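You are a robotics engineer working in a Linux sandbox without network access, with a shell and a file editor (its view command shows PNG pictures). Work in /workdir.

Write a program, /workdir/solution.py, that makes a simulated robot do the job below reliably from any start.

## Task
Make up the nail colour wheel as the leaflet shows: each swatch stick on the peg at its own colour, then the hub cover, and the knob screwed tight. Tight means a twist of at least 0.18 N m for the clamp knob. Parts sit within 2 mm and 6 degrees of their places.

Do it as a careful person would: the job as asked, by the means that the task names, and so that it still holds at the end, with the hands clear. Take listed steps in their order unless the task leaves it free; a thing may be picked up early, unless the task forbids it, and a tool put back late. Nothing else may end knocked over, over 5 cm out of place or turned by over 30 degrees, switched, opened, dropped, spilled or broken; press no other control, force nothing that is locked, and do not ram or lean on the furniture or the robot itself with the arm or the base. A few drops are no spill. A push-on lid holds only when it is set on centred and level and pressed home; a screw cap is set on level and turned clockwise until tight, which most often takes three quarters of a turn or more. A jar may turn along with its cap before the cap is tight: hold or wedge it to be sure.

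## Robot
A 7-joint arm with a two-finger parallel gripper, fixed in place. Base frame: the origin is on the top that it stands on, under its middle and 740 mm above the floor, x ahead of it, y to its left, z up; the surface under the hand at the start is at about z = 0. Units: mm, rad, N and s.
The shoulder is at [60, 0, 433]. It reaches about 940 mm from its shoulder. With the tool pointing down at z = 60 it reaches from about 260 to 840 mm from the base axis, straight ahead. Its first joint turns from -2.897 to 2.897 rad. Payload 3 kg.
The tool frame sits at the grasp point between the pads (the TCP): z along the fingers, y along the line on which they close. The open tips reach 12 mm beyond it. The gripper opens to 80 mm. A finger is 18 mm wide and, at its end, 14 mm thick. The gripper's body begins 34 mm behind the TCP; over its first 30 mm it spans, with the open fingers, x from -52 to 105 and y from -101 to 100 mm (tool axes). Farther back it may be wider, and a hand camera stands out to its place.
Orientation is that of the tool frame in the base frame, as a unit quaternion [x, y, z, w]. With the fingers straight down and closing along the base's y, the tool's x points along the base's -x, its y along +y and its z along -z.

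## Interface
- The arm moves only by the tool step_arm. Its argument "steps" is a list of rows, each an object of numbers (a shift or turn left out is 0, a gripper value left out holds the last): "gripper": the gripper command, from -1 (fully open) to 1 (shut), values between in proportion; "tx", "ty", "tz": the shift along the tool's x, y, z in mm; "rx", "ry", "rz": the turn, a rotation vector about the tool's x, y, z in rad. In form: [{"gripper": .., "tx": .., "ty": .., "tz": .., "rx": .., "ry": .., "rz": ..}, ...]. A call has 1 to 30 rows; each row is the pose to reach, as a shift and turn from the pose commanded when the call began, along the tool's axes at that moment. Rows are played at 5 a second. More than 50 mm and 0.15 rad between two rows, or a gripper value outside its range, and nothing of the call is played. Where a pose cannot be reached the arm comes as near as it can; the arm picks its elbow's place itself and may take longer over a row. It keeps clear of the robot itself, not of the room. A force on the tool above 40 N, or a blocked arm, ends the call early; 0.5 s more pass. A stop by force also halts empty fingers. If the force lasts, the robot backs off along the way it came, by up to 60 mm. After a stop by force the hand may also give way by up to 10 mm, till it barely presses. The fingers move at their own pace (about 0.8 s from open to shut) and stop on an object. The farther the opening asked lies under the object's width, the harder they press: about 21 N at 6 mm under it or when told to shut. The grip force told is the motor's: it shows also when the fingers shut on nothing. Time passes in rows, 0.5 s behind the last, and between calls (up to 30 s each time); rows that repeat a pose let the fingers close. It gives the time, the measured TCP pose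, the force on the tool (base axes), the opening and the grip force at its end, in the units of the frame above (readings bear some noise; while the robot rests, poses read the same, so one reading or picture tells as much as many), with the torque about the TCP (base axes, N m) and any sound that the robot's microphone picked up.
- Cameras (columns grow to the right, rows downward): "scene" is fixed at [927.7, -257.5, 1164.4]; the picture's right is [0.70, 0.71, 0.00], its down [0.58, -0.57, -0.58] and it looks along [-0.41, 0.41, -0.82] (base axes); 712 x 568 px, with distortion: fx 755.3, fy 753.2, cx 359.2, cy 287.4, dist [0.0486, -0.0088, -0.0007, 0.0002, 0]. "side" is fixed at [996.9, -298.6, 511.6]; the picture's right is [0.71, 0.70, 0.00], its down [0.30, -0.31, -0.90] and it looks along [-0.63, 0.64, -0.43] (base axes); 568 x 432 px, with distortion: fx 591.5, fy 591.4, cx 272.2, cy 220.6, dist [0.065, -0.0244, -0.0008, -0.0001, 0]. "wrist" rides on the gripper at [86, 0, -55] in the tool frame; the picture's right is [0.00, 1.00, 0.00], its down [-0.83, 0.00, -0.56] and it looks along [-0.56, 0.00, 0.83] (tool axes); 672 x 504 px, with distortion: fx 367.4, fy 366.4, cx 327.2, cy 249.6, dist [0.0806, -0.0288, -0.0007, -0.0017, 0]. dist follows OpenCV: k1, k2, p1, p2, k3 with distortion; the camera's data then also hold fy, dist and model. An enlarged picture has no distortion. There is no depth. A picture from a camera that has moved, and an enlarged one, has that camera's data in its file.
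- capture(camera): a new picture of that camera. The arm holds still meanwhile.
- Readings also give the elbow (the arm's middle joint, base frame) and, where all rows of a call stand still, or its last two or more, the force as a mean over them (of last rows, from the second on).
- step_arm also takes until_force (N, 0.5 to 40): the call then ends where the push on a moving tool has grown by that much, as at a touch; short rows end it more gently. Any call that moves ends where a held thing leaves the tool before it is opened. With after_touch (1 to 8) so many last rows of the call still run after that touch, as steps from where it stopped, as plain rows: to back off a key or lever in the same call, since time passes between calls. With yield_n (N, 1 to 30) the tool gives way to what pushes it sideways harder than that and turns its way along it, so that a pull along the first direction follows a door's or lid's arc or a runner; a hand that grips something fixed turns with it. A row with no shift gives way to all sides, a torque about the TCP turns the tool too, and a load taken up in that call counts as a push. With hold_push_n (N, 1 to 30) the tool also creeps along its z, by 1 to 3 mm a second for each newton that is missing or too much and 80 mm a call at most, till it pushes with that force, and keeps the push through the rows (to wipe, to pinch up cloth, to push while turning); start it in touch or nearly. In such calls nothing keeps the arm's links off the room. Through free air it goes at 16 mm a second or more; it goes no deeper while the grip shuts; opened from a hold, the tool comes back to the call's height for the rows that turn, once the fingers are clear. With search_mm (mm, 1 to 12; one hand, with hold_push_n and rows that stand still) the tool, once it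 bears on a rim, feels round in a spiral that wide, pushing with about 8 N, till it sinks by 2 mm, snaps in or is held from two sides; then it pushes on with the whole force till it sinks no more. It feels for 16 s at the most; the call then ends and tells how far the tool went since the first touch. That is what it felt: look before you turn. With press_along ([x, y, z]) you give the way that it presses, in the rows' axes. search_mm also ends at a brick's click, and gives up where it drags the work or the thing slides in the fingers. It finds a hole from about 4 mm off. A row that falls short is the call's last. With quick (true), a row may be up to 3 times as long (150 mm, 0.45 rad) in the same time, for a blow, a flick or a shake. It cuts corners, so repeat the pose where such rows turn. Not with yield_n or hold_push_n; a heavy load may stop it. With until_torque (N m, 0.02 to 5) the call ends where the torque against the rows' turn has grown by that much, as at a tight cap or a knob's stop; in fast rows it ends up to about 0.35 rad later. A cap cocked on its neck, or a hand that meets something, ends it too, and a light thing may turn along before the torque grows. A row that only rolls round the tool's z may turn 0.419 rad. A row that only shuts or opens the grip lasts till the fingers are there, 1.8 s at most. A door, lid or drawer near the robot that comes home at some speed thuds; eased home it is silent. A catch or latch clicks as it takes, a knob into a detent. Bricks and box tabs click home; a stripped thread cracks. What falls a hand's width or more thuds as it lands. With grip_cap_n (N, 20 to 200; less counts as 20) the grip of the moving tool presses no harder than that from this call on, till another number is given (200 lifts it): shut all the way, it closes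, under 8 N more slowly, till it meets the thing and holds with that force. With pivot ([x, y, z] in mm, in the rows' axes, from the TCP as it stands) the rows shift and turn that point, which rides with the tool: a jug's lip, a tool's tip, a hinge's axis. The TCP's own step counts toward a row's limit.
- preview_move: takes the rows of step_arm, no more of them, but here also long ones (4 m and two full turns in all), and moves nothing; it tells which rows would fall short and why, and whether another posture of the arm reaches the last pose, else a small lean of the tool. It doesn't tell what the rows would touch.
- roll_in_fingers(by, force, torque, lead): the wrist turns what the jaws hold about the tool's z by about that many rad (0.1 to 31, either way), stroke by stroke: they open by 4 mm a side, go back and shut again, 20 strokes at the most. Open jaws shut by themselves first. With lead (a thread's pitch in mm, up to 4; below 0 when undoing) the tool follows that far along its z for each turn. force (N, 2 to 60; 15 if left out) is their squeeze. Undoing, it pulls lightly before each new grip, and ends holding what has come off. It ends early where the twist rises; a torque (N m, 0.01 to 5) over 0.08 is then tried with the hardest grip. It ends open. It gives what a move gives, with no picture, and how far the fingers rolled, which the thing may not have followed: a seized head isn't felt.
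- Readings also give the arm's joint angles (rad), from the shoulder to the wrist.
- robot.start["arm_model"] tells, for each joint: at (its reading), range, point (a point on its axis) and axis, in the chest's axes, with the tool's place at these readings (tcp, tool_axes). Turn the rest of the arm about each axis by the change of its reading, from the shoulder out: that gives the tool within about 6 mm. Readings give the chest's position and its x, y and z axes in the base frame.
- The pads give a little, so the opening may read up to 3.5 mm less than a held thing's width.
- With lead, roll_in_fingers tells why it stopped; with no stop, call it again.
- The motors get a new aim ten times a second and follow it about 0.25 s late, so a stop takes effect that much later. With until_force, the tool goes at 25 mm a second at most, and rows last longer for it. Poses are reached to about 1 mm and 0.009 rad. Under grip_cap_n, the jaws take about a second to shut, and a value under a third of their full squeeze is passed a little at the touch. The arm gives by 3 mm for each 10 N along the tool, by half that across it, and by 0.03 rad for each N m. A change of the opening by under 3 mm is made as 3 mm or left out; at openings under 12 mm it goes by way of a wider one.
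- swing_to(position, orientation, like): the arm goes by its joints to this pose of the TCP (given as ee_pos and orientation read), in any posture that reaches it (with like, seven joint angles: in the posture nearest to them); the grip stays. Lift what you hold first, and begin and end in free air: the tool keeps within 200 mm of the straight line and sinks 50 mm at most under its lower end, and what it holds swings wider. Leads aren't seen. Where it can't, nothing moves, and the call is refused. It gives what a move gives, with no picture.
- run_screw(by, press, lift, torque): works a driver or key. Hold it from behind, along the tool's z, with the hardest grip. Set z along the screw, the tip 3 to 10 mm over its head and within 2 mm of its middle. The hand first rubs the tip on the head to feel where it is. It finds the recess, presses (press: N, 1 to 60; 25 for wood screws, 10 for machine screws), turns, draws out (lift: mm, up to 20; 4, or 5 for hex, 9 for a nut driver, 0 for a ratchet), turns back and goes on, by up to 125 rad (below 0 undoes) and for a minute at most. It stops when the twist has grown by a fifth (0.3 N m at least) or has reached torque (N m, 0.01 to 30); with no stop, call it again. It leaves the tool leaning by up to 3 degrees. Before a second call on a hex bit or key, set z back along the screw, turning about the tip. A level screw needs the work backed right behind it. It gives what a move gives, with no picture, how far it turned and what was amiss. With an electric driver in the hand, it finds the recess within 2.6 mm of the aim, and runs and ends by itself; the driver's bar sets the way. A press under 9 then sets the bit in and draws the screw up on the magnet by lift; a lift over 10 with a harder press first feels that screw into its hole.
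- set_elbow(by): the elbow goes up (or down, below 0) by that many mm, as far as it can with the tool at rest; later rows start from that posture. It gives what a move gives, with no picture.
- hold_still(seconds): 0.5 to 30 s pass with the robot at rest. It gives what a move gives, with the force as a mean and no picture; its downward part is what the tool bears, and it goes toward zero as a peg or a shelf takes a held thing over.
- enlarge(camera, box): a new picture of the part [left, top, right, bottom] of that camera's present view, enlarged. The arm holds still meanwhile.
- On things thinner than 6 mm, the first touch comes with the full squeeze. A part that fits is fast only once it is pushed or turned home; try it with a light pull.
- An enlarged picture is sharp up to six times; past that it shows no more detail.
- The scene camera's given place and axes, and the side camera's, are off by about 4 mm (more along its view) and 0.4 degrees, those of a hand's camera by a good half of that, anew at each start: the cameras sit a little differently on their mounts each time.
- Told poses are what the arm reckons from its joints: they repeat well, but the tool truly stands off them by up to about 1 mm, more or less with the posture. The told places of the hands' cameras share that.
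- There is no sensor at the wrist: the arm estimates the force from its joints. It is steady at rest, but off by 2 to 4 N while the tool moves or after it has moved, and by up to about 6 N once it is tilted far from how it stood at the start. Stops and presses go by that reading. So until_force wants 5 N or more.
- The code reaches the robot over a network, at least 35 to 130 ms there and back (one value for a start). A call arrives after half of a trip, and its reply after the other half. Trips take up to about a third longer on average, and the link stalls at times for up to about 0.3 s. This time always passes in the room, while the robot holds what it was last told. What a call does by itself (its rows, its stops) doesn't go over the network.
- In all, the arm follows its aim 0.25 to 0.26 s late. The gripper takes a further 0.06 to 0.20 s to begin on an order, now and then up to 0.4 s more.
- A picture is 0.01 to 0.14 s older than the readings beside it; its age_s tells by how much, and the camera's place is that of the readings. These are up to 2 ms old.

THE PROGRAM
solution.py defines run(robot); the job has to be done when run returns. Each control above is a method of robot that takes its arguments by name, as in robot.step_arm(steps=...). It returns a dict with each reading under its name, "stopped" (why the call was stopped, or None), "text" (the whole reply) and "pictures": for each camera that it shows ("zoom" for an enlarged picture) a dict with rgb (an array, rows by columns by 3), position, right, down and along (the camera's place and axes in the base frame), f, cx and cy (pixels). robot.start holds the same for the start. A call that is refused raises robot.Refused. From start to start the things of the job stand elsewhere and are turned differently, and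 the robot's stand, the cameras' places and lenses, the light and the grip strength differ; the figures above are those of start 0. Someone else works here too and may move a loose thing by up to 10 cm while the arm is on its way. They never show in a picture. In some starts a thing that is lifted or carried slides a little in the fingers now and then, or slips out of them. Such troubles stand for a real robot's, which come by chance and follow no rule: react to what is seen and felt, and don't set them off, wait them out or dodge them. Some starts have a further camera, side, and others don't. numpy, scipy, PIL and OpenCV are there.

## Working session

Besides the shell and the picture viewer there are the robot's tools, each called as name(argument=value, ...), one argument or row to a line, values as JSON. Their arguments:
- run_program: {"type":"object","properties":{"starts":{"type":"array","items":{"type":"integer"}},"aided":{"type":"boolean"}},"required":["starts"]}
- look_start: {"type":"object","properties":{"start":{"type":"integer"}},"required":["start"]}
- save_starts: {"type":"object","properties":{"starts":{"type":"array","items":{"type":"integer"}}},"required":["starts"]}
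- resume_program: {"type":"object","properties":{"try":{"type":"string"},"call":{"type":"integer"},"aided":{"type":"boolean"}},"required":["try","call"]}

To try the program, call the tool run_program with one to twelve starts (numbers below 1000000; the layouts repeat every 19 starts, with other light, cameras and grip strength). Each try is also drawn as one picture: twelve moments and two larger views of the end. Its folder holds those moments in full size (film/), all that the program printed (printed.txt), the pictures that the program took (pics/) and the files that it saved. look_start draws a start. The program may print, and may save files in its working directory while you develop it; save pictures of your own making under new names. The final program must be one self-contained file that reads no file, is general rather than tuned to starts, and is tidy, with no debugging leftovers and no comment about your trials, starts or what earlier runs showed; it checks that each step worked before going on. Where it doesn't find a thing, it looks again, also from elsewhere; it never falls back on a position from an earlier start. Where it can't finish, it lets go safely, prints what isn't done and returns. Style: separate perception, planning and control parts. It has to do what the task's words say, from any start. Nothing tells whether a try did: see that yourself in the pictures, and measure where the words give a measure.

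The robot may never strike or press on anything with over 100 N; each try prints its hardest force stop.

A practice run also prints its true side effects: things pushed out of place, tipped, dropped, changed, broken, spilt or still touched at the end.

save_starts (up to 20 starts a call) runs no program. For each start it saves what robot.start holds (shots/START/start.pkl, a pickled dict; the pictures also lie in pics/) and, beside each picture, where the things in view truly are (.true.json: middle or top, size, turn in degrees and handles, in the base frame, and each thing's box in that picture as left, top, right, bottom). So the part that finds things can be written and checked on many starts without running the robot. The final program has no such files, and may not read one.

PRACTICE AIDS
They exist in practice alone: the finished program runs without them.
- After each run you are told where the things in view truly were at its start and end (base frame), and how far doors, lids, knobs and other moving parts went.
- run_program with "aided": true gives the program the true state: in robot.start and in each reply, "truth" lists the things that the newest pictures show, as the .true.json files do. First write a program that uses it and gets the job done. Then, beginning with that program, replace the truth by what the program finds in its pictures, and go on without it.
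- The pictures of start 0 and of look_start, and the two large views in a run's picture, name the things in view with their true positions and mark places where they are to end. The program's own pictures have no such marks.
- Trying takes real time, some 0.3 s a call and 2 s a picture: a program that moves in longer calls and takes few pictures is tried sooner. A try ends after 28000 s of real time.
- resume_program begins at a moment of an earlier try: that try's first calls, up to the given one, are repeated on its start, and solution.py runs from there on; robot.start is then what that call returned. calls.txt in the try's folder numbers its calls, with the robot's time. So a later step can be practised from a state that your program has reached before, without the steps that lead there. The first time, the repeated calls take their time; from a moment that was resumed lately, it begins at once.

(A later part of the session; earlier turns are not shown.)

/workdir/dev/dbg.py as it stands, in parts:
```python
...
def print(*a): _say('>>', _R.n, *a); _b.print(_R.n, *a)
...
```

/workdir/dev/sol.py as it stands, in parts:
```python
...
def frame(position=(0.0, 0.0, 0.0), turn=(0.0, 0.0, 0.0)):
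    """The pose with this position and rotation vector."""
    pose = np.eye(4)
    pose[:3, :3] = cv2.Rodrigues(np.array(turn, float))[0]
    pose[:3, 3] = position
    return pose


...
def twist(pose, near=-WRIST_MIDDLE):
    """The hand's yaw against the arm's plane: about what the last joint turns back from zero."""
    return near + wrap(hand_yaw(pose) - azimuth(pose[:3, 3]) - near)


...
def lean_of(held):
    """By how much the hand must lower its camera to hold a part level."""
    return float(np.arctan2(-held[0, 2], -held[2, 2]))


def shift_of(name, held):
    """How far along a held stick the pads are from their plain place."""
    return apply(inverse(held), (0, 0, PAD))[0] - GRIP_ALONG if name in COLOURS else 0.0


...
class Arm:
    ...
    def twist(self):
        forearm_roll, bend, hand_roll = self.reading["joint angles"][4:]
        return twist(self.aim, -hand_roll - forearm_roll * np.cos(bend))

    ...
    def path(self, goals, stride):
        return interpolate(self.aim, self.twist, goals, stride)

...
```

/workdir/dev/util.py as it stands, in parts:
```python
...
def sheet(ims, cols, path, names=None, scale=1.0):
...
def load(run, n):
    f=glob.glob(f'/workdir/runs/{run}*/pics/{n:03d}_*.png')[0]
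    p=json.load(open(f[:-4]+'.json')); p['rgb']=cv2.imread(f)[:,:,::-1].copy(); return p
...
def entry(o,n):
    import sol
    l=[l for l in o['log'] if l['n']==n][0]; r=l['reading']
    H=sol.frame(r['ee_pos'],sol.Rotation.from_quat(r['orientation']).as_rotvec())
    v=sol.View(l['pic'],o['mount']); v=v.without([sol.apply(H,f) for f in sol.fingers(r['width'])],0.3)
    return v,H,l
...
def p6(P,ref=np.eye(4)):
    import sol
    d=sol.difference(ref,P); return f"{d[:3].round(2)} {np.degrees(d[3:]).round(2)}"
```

```bash
cd /workdir && cat dev/br.sh dev/lg.sh dev/mk.sh; cat dev/dbg.py; cat dev/x_all.py; ls runs | tail -14; grep -n "green" runs/041_start65/log.txt | head -80 | cut -c1-220
```

```text
#!/bin/bash
for d in /workdir/runs/$1*; do echo "== $d pv=$(grep -c '  pv ' $d/log.txt) feel=$(grep -c 'it sank and' $d/log.txt) strokes: $(grep -E 'stroke False' $d/log.txt | awk '{printf "%s ",$3}') gap: $(grep knob_gap $d/log.txt | tail -4 | awk '{printf "%s ",$3}') grip $(python3 -c "
import pickle;o=pickle.load(open('$d/out.pkl','rb'));print(max(l['reading']['grasp_force'] for l in o['log']))")"; grep -v -E "  pv |track_wheel \[|fit_held|identify [a-z]+ \[|fit_seated|fit_empty_wheel|the force on the tool changed by as|the torque grew|it sank and bears|gap |spot_wheel|held -?[0-9]|INSPECT|  grasp |found 14|pickcol|sits_right True|  stroke |bore a twist|is made up" $d/log.txt | cut -c1-${2:-220}; done
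#!/bin/bash
grep -v "  pv " /workdir/runs/$1*/log.txt | sed 's/the force on the tool changed by as much as was asked.*|/force/; s/it sank and bears again, or is held from two sides;/sank/; s/the commanded pose is now the measured one//' | cut -c1-${2:-200}
#!/bin/bash
cd /workdir; cat src/p[0-9]*.py | python3 -c "import sys; print(sys.stdin.read().rstrip())" > dev/sol.py; cp dev/sol.py solution.py
if [ -n "$1" ]; then cat dev/dbg.py "$@" >> solution.py; fi
python3 -m py_compile solution.py

import pickle as _pk, builtins as _b, time as _time
np.set_printoptions(suppress=True, linewidth=200)
_LOG = []; _TXT = []
def _say(*a): _TXT.append(" ".join(map(str, a)))
def _p6(P, ref=None):
    d = difference(np.eye(4) if ref is None else ref, P)
    return f"{d[:3].round(1)} {np.degrees(d[3:]).round(1)}"
def _sup(f): return f"q={f.quality:.2f} " + " ".join(f"{k[:3]}:{v:.2f}" for k, v in f.support.items())
class _Robot:
    def __init__(s, r): s._r = r; s.start = r.start; s.Refused = r.Refused; s.n = 0; s.truth = None; s.last = r.start; s.job = None
    def __getattr__(s, name):
        def call(**kw):
            s.n += 1
            r = getattr(s._r, name)(**kw)
            if r.get('truth'): s.truth = r['truth']
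            if name in ('capture', 'enlarge'):
                j = s.job; pic = dict(list(r['pictures'].values())[0]); pic['rgb'] = np.asarray(pic['rgb'], np.uint8)
                _LOG.append(dict(n=s.n, pic=pic, reading={k: v for k, v in s.last.items() if k != 'pictures'}, truth=r.get('truth'),
                                 wheel=j.wheel, held=j.held, seated=list(j.seated), parts=dict(j.parts)))
            elif name == 'preview_move':
                if 'every row' not in r['text']: _say('   pv', s.n, r['text'][17:170])
            else:
                s.last = r
                t = r['text'].split('time_s')[0].strip().replace('\n', ' ')
                if r.get('stopped') or 'sound' in r or name not in ('step_arm', 'set_elbow') or t:
                    _say(f"   [{s.n} {r['time_s']:.0f}s {name}] {r['ee_pos']} F={r['force']} T={r['ft_torque']} w={r['width']} {(r.get('stopped') or '')[11:150]} {r.get('sound','')} | {t[:250]}")
            return r
        return call
def _wrapf(name, show):
    f = globals()[name]
    def g(*a, **k):
        r = f(*a, **k); _say(f"  {_R.n} {name}", show(r, *a)); return r
    globals()[name] = g
_wrapf('fit_held', lambda r, v, s, hand, held: _p6(r.pose, hand @ held) + ' ' + _sup(r))
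_wrapf('fit_seated', lambda r, v, name, w: name + ' ' + _sup(r))
_wrapf('track_wheel', lambda r, v, g, s: None if r is None else _p6(r, g))
_wrapf('identify', lambda r, v, name, last: f"{name} " + ('None' if r is None else f"{r[:3,3].round(1)} {_p6(r, last[name])}"))
_wrapf('fit_empty_wheel', lambda r, *a: f"{_p6(r.pose)} {_sup(r)}")
def print(*a): _say('>>', _R.n, *a); _b.print(_R.n, *a)
_Job = Job
class Job(_Job):
    def __init__(s, robot):
        global _R
        _R = _Robot(robot); _R.job = s
        super().__init__(_R)
def _dump():
    j = _R.job
    open('log.txt', 'w').write("\n".join(_TXT) + "\n")
    _pk.dump(dict(log=_LOG, mount=j.arm.mount, wheel=j.wheel, parts=j.parts, homes=j.homes, seated=j.seated, open_space=j.open_space), open('out.pkl', 'wb'))
_cg = _Job.choose_grasp
def _choose(s, name, f):
    r = _cg(s, name, f)
    if r is None: _say('  NO grasp', name); return r
    g = r[0]; d = difference(plain_grasp(name, s.parts[name]), g)
    if np.abs(d[3:5]).max() > 0.01 or (name in COLOURS and abs(d[5]) > 0.01) or np.abs(d[:3]).max() > 1: _say('  grasp', name, d[:3].round(1), np.degrees(d[3:]).round(0), round(r[1]), round(twist(g), 2))
    return r
Job.choose_grasp = _choose
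_wrapf('identify_askew', lambda r, v, name, *a: f"{name} " + ('None' if r is None else f"{_p6(r.pose)} {_sup(r)}"))
_note = Arm.note
def _note2(s, reading, aim):
    r = _note(s, reading, aim)
    if not r and not reading['stopped']: _say('   miss', _R.n, _p6(s.pose, aim), s.pose[:3, 3], round(twist(aim), 2), reading['joint angles'])
    return r
Arm.note = _note2
_wrapf('knob_gap', lambda r, *a: r and round(r, 2))
_wrapf('find_wheel', lambda r, v, g, s: None if r is None else _p6(r, g))
_wrapf('spot_wheel', lambda r, *a: [round(x[0], 2) for x in r])
def print(*a):
    _say('>>', _R.n, *a); _b.print(_R.n, *a)
def _margin(view, pose, name):
    m = colour_mismatch(view, pose)
    if name not in m: return 'none'
    o = min((k for k in m if k != name), key=m.get)
    return f"{name} {m[name]:.2f} {o} {m[o] - m[name]:+.2f}"
_wrapf('sits_right', lambda r, v, name, w: f"{r} " + (_margin(v, seat(w, name), name) if name in COLOURS else name))
_id = identify
def identify(v, name, last):
    r = _id(v, name, last)
    if r is not None and name in COLOURS: _say('  pickcol', _margin(v, r, name))
    return r
_st = _Job.stroke
def _stroke(s, running, push):
    r = _st(s, running, push); _say('  stroke', running, round(r, 2), s.arm.reading['ee_pos'][2]); return r
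Job.stroke = _stroke
_run = run
def run(robot):
    try: _run(robot)
    finally: _dump()
040_start10
040_start3
041_start27
041_start58
041_start60
041_start61
041_start62
041_start63
041_start64
041_start65
041_start66
041_start67
041_start68
041_start71
41:  124 identify green [260.2 172.4  35.4] [-0.1 -0.8  0.7] [ 0.   0.  -0.3]
42:  pickcol green 0.04 teal +0.25
45:  grasp green [-4. -0.  0.] [ 0. -0. -0.] 20 2.31
53:>> 144 green: it did not go down into its seat
61:>> 153 green: it did not go down into its seat
63:  grasp green [-4. -0.  0.] [-0.  0. -5.] 22 2.12
64:  172 identify_askew green [263.8 323.5  35.4] [ -0.1  -1.1 178.6] q=0.93 end:0.90 hol:1.00 nai:1.00 roo:1.00 sid:0.82
65:  grasp green [-4.  0.  0.] [-0.  0. -5.] 22 2.12
73:>> 190 green: it did not go down into its seat
80:>> 198 green: it did not go down into its seat
82:  grasp green [-0.  0.  0.] [ -0.   0. -10.] 23 2.22
83:  217 identify_askew green [262.7 322.7  34.8] [  0.2  -7.4 178.7] q=0.98 end:1.00 hol:1.00 nai:1.00 roo:0.90 sid:0.97
84:  grasp green [-0.  0.  0.] [ -0.  -0. -10.] 23 2.22
90:  236 fit_seated green q=0.95 nai:0.87 roo:1.00 sid:1.00
91:  236 sits_right True green 0.06 black +0.17
172:  461 fit_seated green q=0.87 nai:0.96 roo:1.00 sid:0.76
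```

```bash
cd /workdir && sed -n 1,95p runs/041_start65/log.txt | cut -c1-260; cat dev/util.py
```

```text
  1 spot_wheel [0.8]
  1 spot_wheel []
  1 spot_wheel [0.59]
  3 spot_wheel [0.88]
  7 spot_wheel [0.83]
  7 fit_empty_wheel [428.2 321.   -1.3] [  0.3   0.  113.4] q=0.92 div:0.90 hub:1.00 rim:0.89
  11 spot_wheel [0.83]
  11 fit_empty_wheel [428.2 317.5  -1.5] [  0.1   0.2 113.5] q=0.91 div:0.90 hub:1.00 rim:0.82
  15 spot_wheel [0.84]
  15 fit_empty_wheel [431.5 317.5  -1.2] [ -0.   -0.  113.5] q=0.93 div:0.94 hub:1.00 rim:0.85
  19 spot_wheel [0.84]
  19 fit_empty_wheel [431.6 320.7  -1.2] [  0.1  -0.1 113.4] q=0.92 div:0.92 hub:0.99 rim:0.87
  grasp red [ 4.   0.  -2.7] [ 0. -0.  0.] 18 2.23
  43 identify red [261.  210.5  35.4] [-9.4 -5.  11.1] [ 0.   0.  -0.2]
  pickcol red 0.03 orange +0.19
  53 fit_held [-0.7  0.8 -0.4] [-2.  -0.2 -0.1] q=0.96 end:1.00 hol:0.86 nai:1.00 roo:1.00 sid:1.00
  53 track_wheel [-0.2 -0.2  0.3] [ 0.  0. -0.]
  55 fit_held [-0.4 -0.2  0.4] [ 1.3  0.4 -0.1] q=0.84 end:0.00 hol:1.00 nai:1.00 roo:1.00 sid:1.00
  55 track_wheel [ 0.4 -0.1 -0.4] [0. 0. 0.]
  61 track_wheel [-0.4 -0.1  0.3] [ 0.  0. -0.]
  61 fit_seated red q=0.97 nai:1.00 roo:0.80 sid:1.00
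  61 sits_right True red 0.05 orange +0.19
  70 identify orange [597.5 309.3  36. ] [-0.1 -0.2  0.8] [0. 0. 0.]
  pickcol orange 0.05 red +0.09
  80 fit_held [-0.3  0.3 -0.3] [-0.8 -0.1 -0.2] q=0.98 end:1.00 hol:1.00 nai:0.89 roo:1.00 sid:1.00
  80 track_wheel [ 0.   0.2 -0.2] [0. 0. 0.]
  82 fit_held [-0.  -0.1 -0.3] [ 0.2 -0.  -0. ] q=1.00 end:1.00 hol:1.00 nai:1.00 roo:1.00 sid:1.00
  82 track_wheel [-0.2 -0.2 -0.2] [ 0.  0. -0.]
  88 track_wheel [0.2 0.2 0.2] [0. 0. 0.]
  88 fit_seated orange q=1.00 nai:1.00 roo:1.00 sid:1.00
  88 sits_right True orange 0.04 red +0.16
  97 identify yellow [264.3 324.2  35.3] [-0.7 -0.1  0.5] [ 0.  0. -0.]
  pickcol yellow 0.04 orange +0.27
  107 fit_held [-1.1 -0.2 -0.4] [-0.8 -0.4 -0.3] q=0.94 end:0.60 hol:1.00 nai:1.00 roo:1.00 sid:1.00
  107 track_wheel [ 0. -0. -0.] [ 0.  0. -0.]
  109 fit_held [-0.2  0.3  0.4] [1.  0.  0.3] q=1.00 end:1.00 hol:1.00 nai:1.00 roo:1.00 sid:1.00
  109 track_wheel [ 0.1  0.1 -0. ] [ 0.  0. -0.]
  115 track_wheel [ 0.   0.3 -0.2] [0. 0. 0.]
  115 fit_seated yellow q=1.00 nai:1.00 roo:1.00 sid:1.00
  115 sits_right True yellow 0.04 orange +0.28
  124 identify green [260.2 172.4  35.4] [-0.1 -0.8  0.7] [ 0.   0.  -0.3]
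  pickcol green 0.04 teal +0.25
   pv 125  row 6 (row 6: the arm would meet the robot's body; short by 17.0 mm and 0.0 rad; another posture of the arm reaches the last pose)
   pv 126  row 6 (row 6: the arm would meet the robot's body; short by 14.0 mm and 0.0 rad; another posture of the arm reaches the last pose)
  grasp green [-4. -0.  0.] [ 0. -0. -0.] 20 2.31
  137 fit_held [-0.5 -0.5 -0.3] [-0.6 -0.2  0.2] q=0.98 end:1.00 hol:0.93 nai:1.00 roo:1.00 sid:1.00
  137 track_wheel [-0.2 -0.2  0.1] [0. 0. 0.]
  139 fit_held [-0.5  0.1  0.6] [1.7 0.3 0. ] q=1.00 end:1.00 hol:1.00 nai:1.00 roo:1.00 sid:1.00
  139 track_wheel [-0.  -0.  -0.2] [ 0.  0. -0.]
   [141 254s step_arm] [489.5, 345.1, 34.0] F=[-0.9, -1.7, -0.1] T=[0.13, -0.13, -0.01] w=9.3 row 6: the force on the tool changed by as much as was asked; the commanded pose now lies on the row's line, as far along as the tool got  | 
   miss 142 [ 2.1 -1.8  0.1] [-0.5 -0.4  1.6] [488.3 342.6  33.9] -0.27 [1.037, 0.852, -0.278, 2.049, 0.653, 0.319, -0.155]
   miss 143 [2.2 3.7 3. ] [-0.   0.1 -0.6] [484.9 345.2  42.8] -0.3 [1.051, 0.826, -0.288, 2.066, 0.642, 0.332, -0.147]
>> 144 green: it did not go down into its seat
  146 fit_held [ 0.7 -0.1 -0.4] [-0.9  0.3 -0. ] q=0.94 end:1.00 hol:0.86 nai:1.00 roo:1.00 sid:0.92
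  146 track_wheel [0.  3.  0.2] [ 0.   0.  -0.2]
  148 fit_held [-0.5  0.1  0.3] [ 0.   0.1 -0. ] q=0.96 end:1.00 hol:0.86 nai:1.00 roo:1.00 sid:1.00
  148 track_wheel [ 0.2 -0.   0. ] [0. 0. 0.]
   [150 281s step_arm] [486.8, 344.3, 33.5] F=[0.7, -1.6, -0.7] T=[0.09, 0.04, 0.07] w=9.3 row 6: the force on the tool changed by as much as was asked; the commanded pose now lies on the row's line, as far along as the tool got  | 
   miss 151 [ 3.9 -6.1 -0. ] [-0.4 -0.2  0.2] [485.6 337.2  33.5] -0.28 [0.988, 0.834, -0.237, 2.073, 0.634, 0.291, -0.182]
   miss 152 [-0.4 -4.1  2.8] [-0.1 -0.  -0. ] [487.6 333.6  42.7] -0.27 [0.993, 0.81, -0.25, 2.089, 0.621, 0.302, -0.183]
>> 153 green: it did not go down into its seat
   [159 313s step_arm] [230.8, 324.8, 39.7] F=[-0.3, -1.1, 0.6] T=[0.05, 0.06, -0.05] w=9.3 row 9: the force on the tool changed by as much as was asked; the commanded pose now lies on the row's line, as far along as the tool got  | 
  grasp green [-4. -0.  0.] [-0.  0. -5.] 22 2.12
  172 identify_askew green [263.8 323.5  35.4] [ -0.1  -1.1 178.6] q=0.93 end:0.90 hol:1.00 nai:1.00 roo:1.00 sid:0.82
  grasp green [-4.  0.  0.] [-0.  0. -5.] 22 2.12
  183 fit_held [-0.6 -0.3 -0.3] [ 0.7 -0.3  0.1] q=1.00 end:1.00 hol:1.00 nai:1.00 roo:1.00 sid:1.00
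  183 track_wheel [-5.7  3.4 -0. ] [ 0.   0.  -2.2]
  185 fit_held [-1.1 -0.2  0.5] [0.1 0.3 0.2] q=0.98 end:1.00 hol:1.00 nai:1.00 roo:1.00 sid:0.93
  185 track_wheel [ 0.   0.3 -0.1] [0. 0. 0.]
   [187 361s step_arm] [487.1, 336.0, 33.8] F=[-1.2, -1.8, 1.8] T=[0.06, -0.08, 0.01] w=9.3 row 6: the force on the tool changed by as much as was asked; the commanded pose now lies on the row's line, as far along as the tool got  | 
   miss 188 [ 2.2 -4.   0.3] [-0.7 -0.6  1.5] [486.5 331.5  33.5] -0.3 [0.901, 0.815, -0.171, 2.098, 0.49, 0.255, -0.031]
   miss 189 [ 1.8 -2.7  2.9] [ 0.1  0.5 -0. ] [485.7 328.4  42.6] -0.32 [0.909, 0.787, -0.185, 2.115, 0.482, 0.274, -0.026]
>> 190 green: it did not go down into its seat
  192 fit_held [ 0.7  0.2 -0.1] [-0.   0.4 -0.2] q=0.98 end:1.00 hol:0.93 nai:1.00 roo:1.00 sid:1.00
  192 track_wheel [-3.4  2.7 -0.1] [ 0.   0.  -1.4]
  194 fit_held [-0.1 -0.3  0.3] [ 0.8 -0.  -0.1] q=1.00 end:1.00 hol:1.00 nai:1.00 roo:1.00 sid:1.00
  194 track_wheel [ 0.1 -0.2  0.1] [ 0.  0. -0.]
   [196 388s step_arm] [485.7, 330.3, 34.1] F=[0.7, -1.2, 0.4] T=[0.18, -0.04, 0.03] w=9.3 row 6: the force on the tool changed by as much as was asked; the commanded pose now lies on the row's line, as far along as the tool got  | 
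   miss 197 [ 3.8 -8.3  0.4] [-0.5 -0.4  1.7] [484.9 321.2  33.9] -0.32 [0.892, 0.805, -0.173, 2.128, 0.45, 0.234, 0.024]
>> 198 green: it did not go down into its seat
   [204 417s step_arm] [229.9, 323.9, 39.3] F=[0.8, -0.5, 0.1] T=[0.01, 0.01, 0.01] w=9.3 row 9: the force on the tool changed by as much as was asked; the commanded pose now lies on the row's line, as far along as the tool got  | 
  grasp green [-0.  0.  0.] [ -0.   0. -10.] 23 2.22
  217 identify_askew green [262.7 322.7  34.8] [  0.2  -7.4 178.7] q=0.98 end:1.00 hol:1.00 nai:1.00 roo:0.90 sid:0.97
  grasp green [-0.  0.  0.] [ -0.  -0. -10.] 23 2.22
  228 fit_held [-0.1 -0.3  0.1] [ 3.7 -0.8  0.1] q=1.00 end:1.00 hol:1.00 nai:1.00 roo:1.00 sid:1.00
  228 track_wheel [-5.6  4.2  0.1] [ 0.   0.  -2.2]
  230 fit_held [0.1 0.  0. ] [0.4 0.  0.1] q=1.00 end:1.00 hol:1.00 nai:1.00 roo:1.00 sid:1.00
  230 track_wheel [ 0.1 -0.2 -0.2] [0. 0. 0.]
  236 track_wheel [-0.2  0.   0.2] [0. 0. 0.]
  236 fit_seated green q=0.95 nai:0.87 roo:1.00 sid:1.00
  236 sits_right True green 0.06 black +0.17
  245 identify teal [612.5 383.5  36.2] [-0.6 -0.9  1.6] [ 0.   0.  -0.1]
  pickcol teal 0.04 grey +0.26
  253 fit_held [-0.2 -0.9 -0.5] [0.  0.  0.1] q=1.00 end:1.00 hol:1.00 nai:1.00 roo:1.00 sid:1.00
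  253 track_wheel [ 0.1  0.2 -0.1] [ 0.  0. -0.]
import pickle, numpy as np, cv2
def sheet(ims, cols, path, names=None, scale=1.0):
    out=[]
    h=max(i.shape[0] for i in ims); w=max(i.shape[1] for i in ims)
    for k,i in enumerate(ims):
        c=np.zeros((h,w,3),np.uint8); c[:i.shape[0],:i.shape[1]]=i[:,:,::-1]
        if scale!=1: c=cv2.resize(c,None,fx=scale,fy=scale,interpolation=cv2.INTER_AREA)
        if names: cv2.putText(c,str(names[k]),(5,20),0,0.6,(0,255,255),2)
        out.append(c)
    while len(out)%cols: out.append(out[0]*0)
    cv2.imwrite(path,np.vstack([np.hstack(out[i:i+cols]) for i in range(0,len(out),cols)]))
import json, glob, os
def load(run, n):
    f=glob.glob(f'/workdir/runs/{run}*/pics/{n:03d}_*.png')[0]
    p=json.load(open(f[:-4]+'.json')); p['rgb']=cv2.imread(f)[:,:,::-1].copy(); return p
def draw(view, outline, pose, im=None, clear=None, k=1):
    import sol
    im=view.image.astype(np.uint8).copy() if im is None else im
    m=sol.match_edges(view,outline,pose,1.1,clear); e=m.errors(view,pose)
    for p,f,r in zip(view.project(sol.apply(pose,m.edges.point)),m.found,e):
        cv2.circle(im,tuple(int(round(x)) for x in p),k,(0,255,0) if f and abs(r)<0.45 else (255,0,0),-1)
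    return im
def overlay(v,items,box,k=3,gain=1.0,extra=None):
    """items: (outline,pose,clear)"""
    import sol
    x0,y0,x1,y1=box
    im=cv2.resize(np.clip(v.image[y0:y1,x0:x1]*gain,0,255).astype(np.uint8),None,fx=k,fy=k,interpolation=cv2.INTER_CUBIC)
    P=lambda q: tuple(int(round(x)) for x in (q-[x0,y0]+0.5)*k-0.5)
    for outline,p,clear in items:
        m=sol.match_edges(v if clear is None else clear,outline,p,1.2); e=m.errors(p)
        for q,f,r,s in zip(v.project(sol.apply(p,m.edges.point)),m.found,e,m.scale):
            cv2.circle(im,P(q),2 if k>1 else 1,(0,255,0) if f and abs(r)<max(0.45,0.9/s) else (255,0,0),-1)
    if extra is not None:
        for q in v.project(extra): cv2.circle(im,P(q),1,(0,128,255),-1)
    return im
def entry(o,n):
    import sol
    l=[l for l in o['log'] if l['n']==n][0]; r=l['reading']
    H=sol.frame(r['ee_pos'],sol.Rotation.from_quat(r['orientation']).as_rotvec())
    v=sol.View(l['pic'],o['mount']); v=v.without([sol.apply(H,f) for f in sol.fingers(r['width'])],0.3)
    return v,H,l
np.set_printoptions(suppress=True,linewidth=200)
def p6(P,ref=np.eye(4)):
    import sol
    d=sol.difference(ref,P); return f"{d[:3].round(2)} {np.degrees(d[3:]).round(2)}"
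```

```bash
cd /workdir/dev && cat > /tmp/a.py <<'E'
import sys; sys.path.insert(0,'/workdir/dev')
from util import *; import sol
o=pickle.load(open('/workdir/runs/041_start65/out.pkl','rb'))
ims=[]
for n in (109,139,146,148,185,230):
    v,H,l=entry(o,n)
    print(n,p6(H), 'held', p6(l['held']) if l['held'] is not None else None)
    for t in l['truth'] or []:
        if any(k in t.get('name','') for k in ('green','wheel','yellow')): print('   ',t)
    ims.append(l['pic']['rgb'])
sheet(ims,3,'/tmp/s.png',names=[109,139,146,148,185,230])
E
python3 /tmp/a.py | cut -c1-260
```

```text
109 [466.2 368.4  51.8] [  80.54 -159.82   -0.72] held [29.94 -0.19  4.45] [ -0.4  179.21   1.23]
    {'name': 'colour wheel base', 'centre': [430.0, 319.0, 30.0], 'size': [166.0, 166.0, 60.0], 'yaw': 23.0, 'tilt': 0, 'foot_top_z': [0.0, 60.0]}
    {'name': 'colour wheel leaflet', 'centre': [517.0, 575.0, 133.0], 'size': [420.0, 193.0, 265.0], 'yaw': 1.0, 'tilt': 0, 'foot_top_z': [0.0, 265.0]}
139 [489.  344.7  51.4] [  35.95 -176.14   -0.54] held [33.22 -0.53  4.25] [  0.33 179.75   0.88]
    {'name': 'colour wheel base', 'centre': [430.0, 319.0, 30.0], 'size': [166.0, 166.0, 60.0], 'yaw': 23.0, 'tilt': 0, 'foot_top_z': [0.0, 60.0]}
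    {'name': 'colour wheel parts board', 'centre': [684.0, 272.0, 16.0], 'size': [210.0, 240.0, 31.0], 'yaw': -11.0, 'tilt': 0, 'foot_top_z': [0.0, 31.0]}
146 [490.  345.   99.9] [  36.72 -176.2     1.98] held [33.77 -0.43  3.67] [  -0.35 -179.9     1.87]
    {'name': 'colour wheel base', 'centre': [427.0, 318.0, 30.0], 'size': [166.0, 166.0, 60.0], 'yaw': 23.0, 'tilt': 0, 'foot_top_z': [0.0, 60.0]}
    {'name': 'colour wheel parts board', 'centre': [684.0, 272.0, 16.0], 'size': [210.0, 240.0, 31.0], 'yaw': -11.0, 'tilt': 0, 'foot_top_z': [0.0, 31.0]}
148 [486.  343.5  52.1] [-36.65 175.88  -0.54] held [33.1  -0.52  4.11] [  -0.29 -179.59    0.41]
    {'name': 'colour wheel base', 'centre': [427.0, 318.0, 30.0], 'size': [166.0, 166.0, 60.0], 'yaw': 23.0, 'tilt': 0, 'foot_top_z': [0.0, 60.0]}
    {'name': 'colour wheel parts board', 'centre': [684.0, 272.0, 16.0], 'size': [210.0, 240.0, 31.0], 'yaw': -11.0, 'tilt': 0, 'foot_top_z': [0.0, 31.0]}
185 [486.5 334.9  51.9] [  32.57 -176.91    1.26] held [33.52 -0.27  4.14] [  0.13 179.77  -1.05]
    {'name': 'colour wheel base', 'centre': [426.0, 312.0, 30.0], 'size': [166.0, 166.0, 60.0], 'yaw': 21.0, 'tilt': 0, 'foot_top_z': [0.0, 60.0]}
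    {'name': 'colour wheel parts board', 'centre': [684.0, 272.0, 16.0], 'size': [210.0, 240.0, 31.0], 'yaw': -11.0, 'tilt': 0, 'foot_top_z': [0.0, 31.0]}
230 [479.3 318.7  51. ] [  27.09 -177.27    5.92] held [29.13 -0.26  3.91] [  0.11 178.81  -5.77]
    {'name': 'colour wheel base', 'centre': [423.0, 301.0, 30.0], 'size': [166.0, 166.0, 60.0], 'yaw': 17.0, 'tilt': 0, 'foot_top_z': [0.0, 60.0]}
    {'name': 'colour wheel parts board', 'centre': [684.0, 272.0, 16.0], 'size': [210.0, 240.0, 31.0], 'yaw': -11.0, 'tilt': 0, 'foot_top_z': [0.0, 31.0]}
```

View /tmp/s.png

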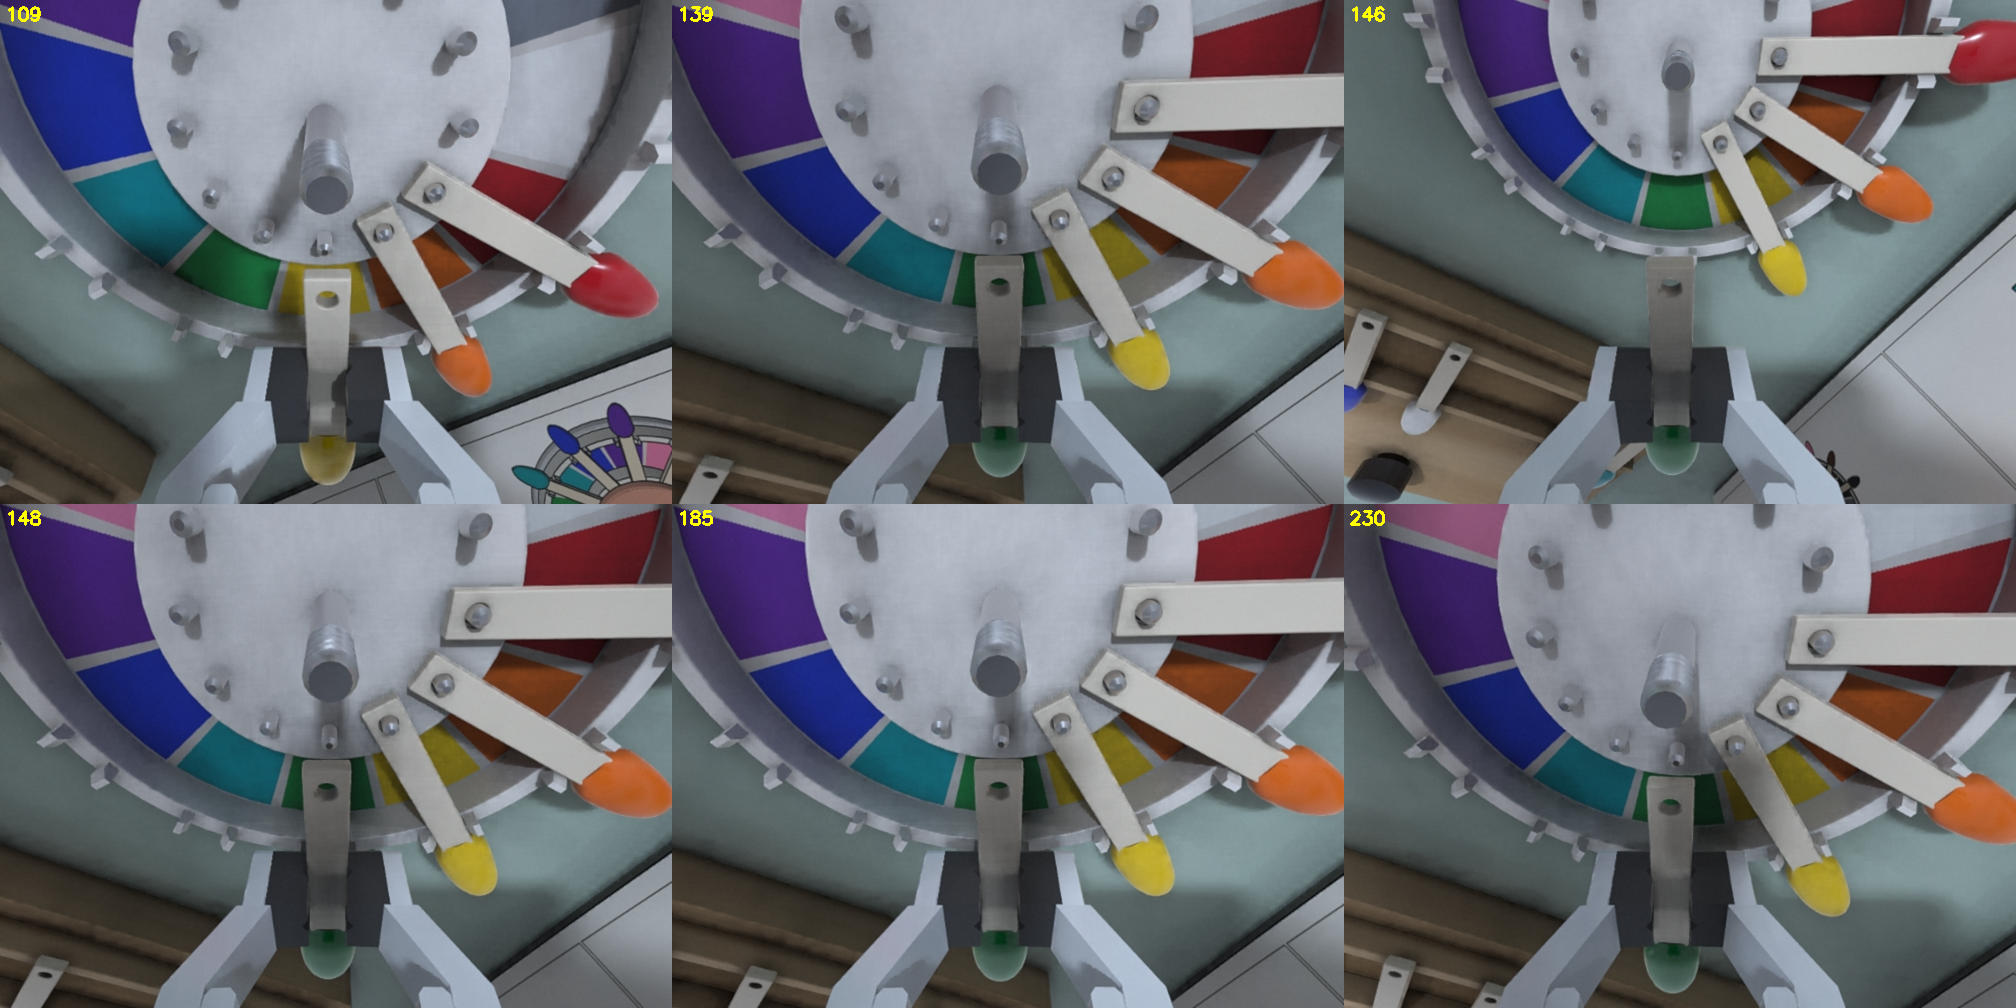

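```bash
cd /workdir && for s in 58 27 62; do echo == $s; grep -n -B12 -A1 -E "did not go down|wheel was not seen" runs/041_start$s/log.txt | grep -v -E "pickcol|track_wheel \[ ?-?0\.. +-?0\..| pv " | sed 's/the force on the tool changed by as much as was asked.*|/force/' | cut -c1-190; done
```

```text
== 58
59-  171 fit_seated teal q=1.00 nai:1.00 roo:1.00 sid:1.00
60-  171 sits_right True teal 0.03 blue +0.33
61-  grasp blue [ 0.5  0.9 -1.7] [ 10.  -3. -30.] 34 -0.76
62-  178 identify blue [ 161.7 -171.4   34.8] [0.1 1.6 0.2] [ 0.  0. -0.]
64-  grasp blue [-4.8  1.7 -2. ] [16.  9. -9.] 24 -1.13
65-  187 fit_held [-0.6 -0.6  0. ] [10.4 -0.2 -0.1] q=0.97 end:1.00 hol:1.00 nai:1.00 roo:1.00 sid:0.88
67-  189 fit_held [-0.1 -0.  -0.2] [ 2.5 -0.1  0.1] q=0.95 end:1.00 hol:1.00 nai:1.00 roo:1.00 sid:0.82
69-   [191 300s step_arm] [288.0, -153.6, 38.7] F=[-1.2, 0.9, 1.6] T=[-0.02, -0.01, -0.06] w=9.0 row 3: force 
70-   [192 310s step_arm] [288.3, -153.1, 34.0] F=[-1.7, -0.8, 0.7] T=[0.11, -0.14, -0.17] w=8.8 row 5: it sank and bears again, or is held from two sides; the commanded pose is now the meas
71:>> 193 blue: it did not go down into its seat
72-  195 fit_held [1.1 0.6 2.9] [-7.6  5.4 -1. ] q=0.98 end:1.00 hol:1.00 nai:1.00 roo:1.00 sid:0.94
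74-  197 fit_held [-0.5  0.5  0.4] [ 1.1  0.2 -0.1] q=0.97 end:0.80 hol:1.00 nai:1.00 roo:1.00 sid:1.00
76-   [199 319s step_arm] [287.1, -153.0, 36.1] F=[0.7, -1.0, 1.9] T=[0.36, 0.12, 0.09] w=8.8 row 5: force 
77-   miss 200 [2.6 0.4 0.7] [-1.  -0.4  0.2] [ 289.  -151.1   35.6] -1.63 [-0.476, 0.646, 0.108, 2.578, 1.845, 0.031, -0.01]
78-   miss 201 [ 2.1 -2.4  2.3] [ 0.3  0.2 -0.3] [ 288.3 -147.7   45.7] -1.64 [-0.511, 0.606, 0.15, 2.618, 1.763, 0.016, 0.07]
79:>> 202 blue: it did not go down into its seat
80-   [208 354s step_arm] [519.1, 58.8, 42.4] F=[-2.7, -1.1, 0.7] T=[0.18, -0.24, 0.02] w=8.8 row 9: force 
--
147-  405 fit_seated grey q=1.00 nai:1.00 roo:1.00 sid:1.00
148-  405 sits_right True grey 0.04 black +0.04
149-  grasp white [-4.  0.  0.] [ 0.  0. -5.] 22 -1.22
150-  415 identify white [ 185.9 -200.7   35.8] [-0.2  1.4  1. ] [0. 0. 0.]
152-  grasp white [-4.  0.  0.] [ 0. -0. -5.] 22 -1.22
153-  426 fit_held [-1.5  0.3 -1.1] [-1.3 -0.7 -0.2] q=1.00 end:1.00 hol:1.00 nai:1.00 roo:1.00 sid:1.00
155-  428 fit_held [-0.2  0.1  0.4] [ 0.9  0.4 -0.1] q=0.90 end:1.00 hol:0.93 nai:1.00 roo:0.60 sid:0.93
157-   [430 712s step_arm] [366.2, -48.2, 36.0] F=[-2.0, -0.8, 2.0] T=[-0.02, -0.07, 0.07] w=9.0 row 4: force 
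158-   miss 431 [-0.9  4.2  2.4] [-0.2 -0.  -1.7] [363.3 -45.   33.6] 1.09 [-0.049, 0.667, -0.161, 2.779, -0.339, -0.302, -0.817]
159:>> 432 white: it did not go down into its seat
160-  434 fit_held [-0.  -0.1  1. ] [-0.1  1.  -0. ] q=1.00 end:1.00 hol:1.00 nai:1.00 roo:1.00 sid:1.00
161-  434 track_wheel [-1.   3.1  0.2] [ 0.   0.  -0.1]
162-  436 fit_held [-0.2 -0.1  0.2] [-0.2  0.3 -0. ] q=0.92 end:1.00 hol:0.79 nai:1.00 roo:0.80 sid:1.00
164-   [438 737s step_arm] [363.7, -45.4, 35.6] F=[-0.9, -1.8, 0.6] T=[0.33, 0.04, 0.09] w=9.0 row 4: force 
165-   [439 753s step_arm] [368.1, -48.8, 33.6] F=[1.2, -2.0, -2.0] T=[0.19, -0.34, 0.06] w=9.0 row 5: the force on the tool passed its limit at 54 N (the readings are from after the stop); 
166:>> 440 white: it did not go down into its seat
167-   [443 760s step_arm] [556.6, 42.9, 39.6] F=[-1.7, -1.3, 1.8] T=[0.23, -0.08, -0.13] w=9.0 row 9: force 
== 27
89-   [247 408s step_arm] [422.3, 260.7, 29.0] F=[-0.6, 0.6, 1.0] T=[0.21, 0.09, -0.03] w=9.1 row 5: it sank and bears again, or is held from two sides; the commanded pose is now the measure
91-  251 fit_seated pink q=1.00 nai:1.00 roo:1.00 sid:1.00
92-  251 sits_right True pink 0.03 brown +0.25
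93-  261 identify brown [264.9 362.2  35.4] [-0.9  0.1  1.1] [ 0.   0.  -0.1]
95-  271 fit_held [ 1.2  0.4 -0.4] [ 0.5 -0.4 -0.1] q=0.92 end:1.00 hol:0.71 nai:1.00 roo:1.00 sid:1.00
97-  273 fit_held [-0.4  0.1 -0. ] [-2.5 -0.  -0.2] q=0.76 end:1.00 hol:1.00 nai:0.25 roo:0.40 sid:1.00
99-   [275 449s step_arm] [394.0, 272.3, 37.0] F=[-1.6, 0.3, 2.4] T=[0.1, -0.1, -0.1] w=8.7 row 4: force 
100-   [276 456s step_arm] [394.0, 271.5, 33.2] F=[-0.7, -1.1, 0.8] T=[0.25, -0.08, -0.1] w=8.7 row 5: it sank and bears again, or is held from two sides; the commanded pose is now the measu
101:>> 277 brown: it did not go down into its seat
102-  279 fit_held [ 0.6 -0.1 -0.9] [2.2 3.3 0.4] q=0.85 end:0.40 hol:0.79 nai:1.00 roo:1.00 sid:1.00
== 62
76-  226 sits_right True purple 0.03 blue +0.15
77-  235 identify pink [431.  525.   35.9] [-0.6  0.8  1.2] [0.  0.  0.3]
79-  245 fit_held [-0.1  0.1 -0.9] [ 0.3 -0.4 -0.1] q=0.93 end:1.00 hol:0.71 nai:1.00 roo:1.00 sid:1.00
80-  245 track_wheel [-0. -0.  0.] [ 0.  0. -0.]
81-  247 fit_held [ 0.6 -0.6  0.3] [-0.1 -0.1  0.1] q=0.85 end:0.20 hol:1.00 nai:0.89 roo:1.00 sid:1.00
83-   [249 399s step_arm] [184.3, 572.3, 36.2] F=[-0.5, 0.4, -1.6] T=[-0.05, 0.09, -0.03] w=9.2 row 5: force 
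84-   miss 250 [2.9 8.9 5.8] [ 0.2  0.1 -2.5] [177.4 566.   30.4] 0.63 [1.236, 0.866, 0.103, 1.96, -0.276, 0.333, -0.463]
85-  254 track_wheel None
87-  256 find_wheel [-0.3 -6.8 -0.1] [0.  0.  2.1]
88:>> 256 pink: the wheel was not seen where it had been
89-  grasp pink [ 3.8 -1.6 -1.8] [-15.   4.   9.] 24 0.52
--
211-  527 knob_gap -0.44
212-  stroke False 0.21 61.6
213-   miss 533 [-0.1 -0.1  4.1] [-0.  -0.1  0.6] [206.7 506.7  58.6] 2.88 [0.86, 0.766, 0.335, 2.143, -0.742, 0.346, -2.349]
215-  534 knob_gap -0.48
216-  stroke False 0.43 61.4
217-   miss 540 [-0.6  1.2  3.9] [-0.2  0.   0.5] [208.2 505.9  58.9] 2.88 [0.831, 0.773, 0.358, 2.14, -0.78, 0.36, -2.323]
218-  541 track_wheel None
219-  543 track_wheel None
220-  543 track_wheel [-0.8  8.6 -0.1] [ 0.  0. -6.]
221-  543 find_wheel [ 0.8  1.4 -0.4] [  0.    0.  -12.9]
222:>> 543 tightening: the wheel was not seen where it had been
```

```bash
cd /workdir && cat > /tmp/b.py <<'E'
import sys,glob,re; sys.path.insert(0,'/workdir/dev')
from util import *; import sol
for d in sorted(glob.glob('/workdir/runs/041_*')):
    o=pickle.load(open(d+'/out.pkl','rb')); txt=open(d+'/log.txt').read().split('\n')
    for line in txt:
        m=re.match(r'\s+\[(\d+) \d+s step_arm\] \[[^,]+, [^,]+, ([^\]]+)\].*w=([\d.]+) .*the force on the tool changed',line)
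        if m:
            n=int(m[1]); l=[l for l in o['log'] if l['n']>n][0]; p=[l for l in o['log'] if l['n']<n][-1]
            if p['held'] is None or n-p['n']>3: continue
            h=p['held']
            print(d[-7:],n,'z',m[2],'w',m[3],'along %.1f lean %.1f'%(sol.shift_of('red',h)+29,np.degrees(sol.lean_of(h))), 'held z %.1f'%h[2,3], 'seated',len(p['seated']))
E
python3 /tmp/b.py
```

```text
start27 139 z 29.1 w 9.1 along 29.7 lean -0.2 held z 3.9 seated 3
start27 218 z 37.7 w 9.1 along 29.0 lean 3.0 held z 3.7 seated 6
start27 246 z 35.6 w 9.1 along 27.4 lean -0.2 held z 3.7 seated 7
start27 275 z 37.0 w 8.7 along 27.6 lean -0.3 held z 4.5 seated 8
start27 283 z 38.7 w 8.7 along 27.4 lean 3.0 held z 5.4 seated 8
start27 313 z 35.3 w 9.1 along 28.2 lean -0.2 held z 3.4 seated 9
start58 57 z 35.8 w 9.0 along 28.8 lean 0.0 held z 4.2 seated 0
start58 86 z 29.1 w 9.0 along 30.0 lean -0.1 held z 3.7 seated 1
start58 191 z 38.7 w 9.0 along 33.5 lean -10.3 held z 12.2 seated 5
start58 199 z 36.1 w 8.8 along 32.6 lean -5.0 held z 9.3 seated 5
start58 265 z 35.7 w 9.0 along 27.2 lean -0.3 held z 4.6 seated 6
start58 345 z 29.5 w 9.0 along 27.8 lean 4.6 held z 1.8 seated 8
start58 430 z 36.0 w 9.0 along 34.3 lean -0.7 held z 5.2 seated 11
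start58 438 z 35.6 w 9.0 along 34.5 lean 0.6 held z 3.8 seated 11
start58 468 z 30.4 w 9.0 along 32.5 lean 0.3 held z 3.4 seated 11
start58 531 z 75.7 w 30.8 along -0.5 lean -0.8 held z -2.4 seated 13
start60 111 z 35.6 w 9.2 along 28.2 lean -0.2 held z 2.8 seated 2
start60 192 z 37.0 w 9.2 along 29.4 lean 0.2 held z 4.0 seated 5
start60 222 z 36.2 w 9.2 along 29.8 lean 0.6 held z 2.6 seated 6
start60 278 z 34.5 w 9.2 along 29.2 lean -0.1 held z 2.9 seated 8
start60 331 z 35.7 w 9.2 along 27.6 lean -0.2 held z 4.1 seated 10
start61 163 z 36.7 w 9.1 along 27.7 lean -0.6 held z 4.8 seated 4
start61 191 z 36.2 w 9.1 along 29.0 lean -0.3 held z 3.9 seated 5
start61 298 z 35.6 w 9.1 along 29.3 lean -0.4 held z 4.1 seated 9
start61 355 z 36.5 w 9.1 along 29.4 lean -0.3 held z 4.7 seated 11
start61 416 z 70.7 w 30.8 along 0.4 lean -0.8 held z -3.0 seated 13
start62 86 z 30.0 w 9.2 along 29.0 lean 0.5 held z 3.5 seated 1
start62 249 z 36.2 w 9.2 along 29.6 lean -0.3 held z 5.1 seated 7
start62 385 z 30.6 w 9.2 along 29.2 lean 0.6 held z 4.1 seated 11
start62 419 z 75.3 w 27.1 along -0.3 lean -14.8 held z 0.7 seated 12
start62 461 z 84.2 w 32.7 along 0.7 lean -4.7 held z 2.0 seated 13
start63 84 z 36.8 w 9.0 along 28.8 lean 0.2 held z 4.5 seated 1
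start63 219 z 35.6 w 9.0 along 28.8 lean -0.1 held z 4.1 seated 6
start63 416 z 70.7 w 31.3 along -0.7 lean -0.6 held z -2.8 seated 13
start64 141 z 29.5 w 9.2 along 28.6 lean 0.1 held z 3.3 seated 3
start64 279 z 29.5 w 9.2 along 28.9 lean 0.0 held z 3.9 seated 8
start64 420 z 72.1 w 31.0 along 0.8 lean -0.9 held z -1.7 seated 13
start65 141 z 34.0 w 9.3 along 33.2 lean -0.2 held z 4.2 seated 3
start65 150 z 33.5 w 9.3 along 33.1 lean 0.4 held z 4.1 seated 3
start65 187 z 33.8 w 9.3 along 33.5 lean -0.2 held z 4.1 seated 3
start65 196 z 34.1 w 9.3 along 33.9 lean 0.5 held z 3.8 seated 3
start65 311 z 33.8 w 9.3 along 29.3 lean 0.4 held z 3.8 seated 6
start65 367 z 29.4 w 9.3 along 28.8 lean -0.2 held z 3.7 seated 8
start65 485 z 48.0 w 26.4 along 1.4 lean 10.4 held z 0.9 seated 12
start65 508 z 70.2 w 31.4 along -0.1 lean -0.7 held z -3.1 seated 13
start66 86 z 30.7 w 9.2 along 29.3 lean 0.1 held z 4.3 seated 1
start67 58 z 35.1 w 9.1 along 28.4 lean 0.2 held z 2.7 seated 0
start67 84 z 37.1 w 8.8 along 29.3 lean 0.0 held z 5.0 seated 1
start67 114 z 36.3 w 9.1 along 28.3 lean -0.1 held z 3.7 seated 2
start67 253 z 35.9 w 9.1 along 29.8 lean -0.4 held z 4.9 seated 7
start67 360 z 36.8 w 9.1 along 29.0 lean -0.4 held z 5.0 seated 11
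start68 323 z 36.5 w 9.1 along 28.8 lean 0.5 held z 4.2 seated 10
start68 415 z 75.5 w 30.8 along -0.4 lean -0.4 held z -3.0 seated 13
start71 55 z 35.4 w 9.0 along 28.0 lean -0.4 held z 3.8 seated 0
start71 84 z 36.3 w 9.0 along 28.0 lean -0.1 held z 3.5 seated 1
start71 220 z 36.6 w 9.0 along 30.2 lean 0.2 held z 3.9 seated 6
start71 275 z 35.8 w 9.0 along 29.9 lean -0.1 held z 4.1 seated 8
start71 331 z 36.6 w 9.0 along 29.5 lean 0.2 held z 4.9 seated 10
start71 426 z 70.3 w 30.9 along -0.4 lean -0.6 held z -3.3 seated 13
```

```bash
cd /workdir && ls runs | sed 's/_.*//' | uniq -c | tail -16 | tr '\n' ';'; cat > /tmp/b.py <<'E'
import sys,glob,re; sys.path.insert(0,'/workdir/dev')
from util import *; import sol
for run in sys.argv[1:]:
  D=[];tot=0
  for d in sorted(glob.glob(f'/workdir/runs/{run}_*')):
    try: o=pickle.load(open(d+'/out.pkl','rb')); txt=open(d+'/log.txt').read().split('\n')
    except Exception: continue
    tot+=12
    P={}
    for line in txt:
        m=re.match(r'\s+\[(\d+) \d+s step_arm\] (\[[^\]]+\]).*w=([\d.]+) (.*)',line)
        if m: P[int(m[1])]=(np.array(eval(m[2])),float(m[3]),m[4])
    for n,(p,w,t) in P.items():
        if w<12 and 'changed by' in t and p[2]>34.4 and p[2]<38 and n+1 in P and 'sank' in P[n+1][2] and P[n+1][0][2]<32:
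            l=[l for l in o['log'] if l['n']<n][-1]; r=l['reading']
            H=sol.frame(r['ee_pos'],sol.Rotation.from_quat(r['orientation']).as_rotvec())
            dd=H[:3,:3].T@(P[n+1][0]-p); D.append(dd[:2])
            if len(sys.argv)==2: print(d[-7:],n,dd.round(1),'twist %.1f'%sol.twist(H), (P[n+1][0]-p).round(1))
  if D: print(run,len(D),'of',tot,np.mean(D,0).round(2),np.std(D,0).round(2))
E
python3 /tmp/b.py 041; python3 /tmp/b.py 020 021 022 023 024 025 026 027 028 029 030 031 032 033 034 035 036 037 038 039
```

```text
      6 026;      1 027;      9 028;      1 029;      1 030;      1 031;      1 032;     12 033;      1 034;     12 035;      1 036;      1 037;      1 038;      1 039;      2 040;     12 041;start27 218 [0.3 0.2 6.6] twist -1.8 [ 0.2  0.1 -6.6]
start27 246 [-0.9 -0.7  6.6] twist -2.3 [-0.7 -0.8 -6.6]
start58 57 [-0.2  1.3  6.1] twist 0.6 [-0.3  1.3 -6.1]
start58 265 [-1.8  2.8  6.5] twist -2.2 [-0.6 -3.2 -6.5]
start60 111 [1.5 0.2 6.8] twist -0.0 [-1.3 -0.8 -6.8]
start60 192 [ 0.5 -0.9  7.1] twist -1.5 [-1.  -0.2 -7.1]
start60 222 [ 0.7 -1.6  6.7] twist -2.0 [-1.6  0.4 -6.7]
start60 278 [-0.8  0.   6.5] twist 3.1 [-0.6 -0.5 -6.5]
start60 331 [0.1 0.6 6.6] twist 2.0 [-0.1 -0.5 -6.6]
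start61 163 [0.3 0.5 6.6] twist 1.1 [-0.3 -0.5 -6.6]
start61 191 [0.3 0.3 6.7] twist 0.6 [-0.3 -0.3 -6.7]
start61 298 [-0.1 -0.9  6.2] twist -1.3 [-0.6 -0.7 -6.2]
start61 355 [-0.3  0.1  6.3] twist -2.4 [ 0.  -0.3 -6.3]
start63 84 [0.8 1.  6.3] twist 0.5 [-1.  -0.5 -6.3]
start63 219 [-1.2 -2.1  6.7] twist -1.9 [-1.7 -1.5 -6.7]
start67 58 [ 1.8 -1.6  6.1] twist -0.2 [-1.2 -2.  -6.1]
start67 114 [ 0.2 -1.5  6.9] twist -1.2 [-1.2 -0.9 -6.9]
start67 253 [-1.   0.8  6.1] twist 2.2 [-1.1 -0.4 -6.1]
start67 360 [4.  1.8 6.7] twist 0.2 [-4.  -1.8 -6.7]
start68 323 [ 1.2 -0.3  6.3] twist -1.2 [-1.1  0.5 -6.3]
start71 55 [-0.3  0.3  5.9] twist 2.2 [-0.4 -0.3 -5.9]
start71 84 [-0.3  0.6  6.3] twist 1.6 [-0.7 -0.3 -6.3]
start71 220 [-0.7 -1.1  6.8] twist -0.8 [ 0.4 -1.3 -6.8]
start71 275 [-0.3 -1.   6.1] twist -1.8 [-0.8 -0.5 -6.1]
start71 331 [-1.   1.   6.6] twist 3.3 [ 0.  -1.4 -6.6]
041 25 of 144 [ 0.11 -0.02] [1.16 1.15]
020 9 of 72 [-0.98  0.48] [1.5  1.25]
021 12 of 72 [0.4  0.35] [1.   1.56]
026 17 of 72 [-0.16 -0.69] [0.97 0.95]
028 15 of 108 [-0.59  0.24] [0.96 1.27]
033 19 of 144 [-0.03  0.11] [2.02 1.72]
035 21 of 144 [0.21 0.26] [1.21 1.05]
036 2 of 12 [1.07 0.2 ] [1.71 0.14]
```

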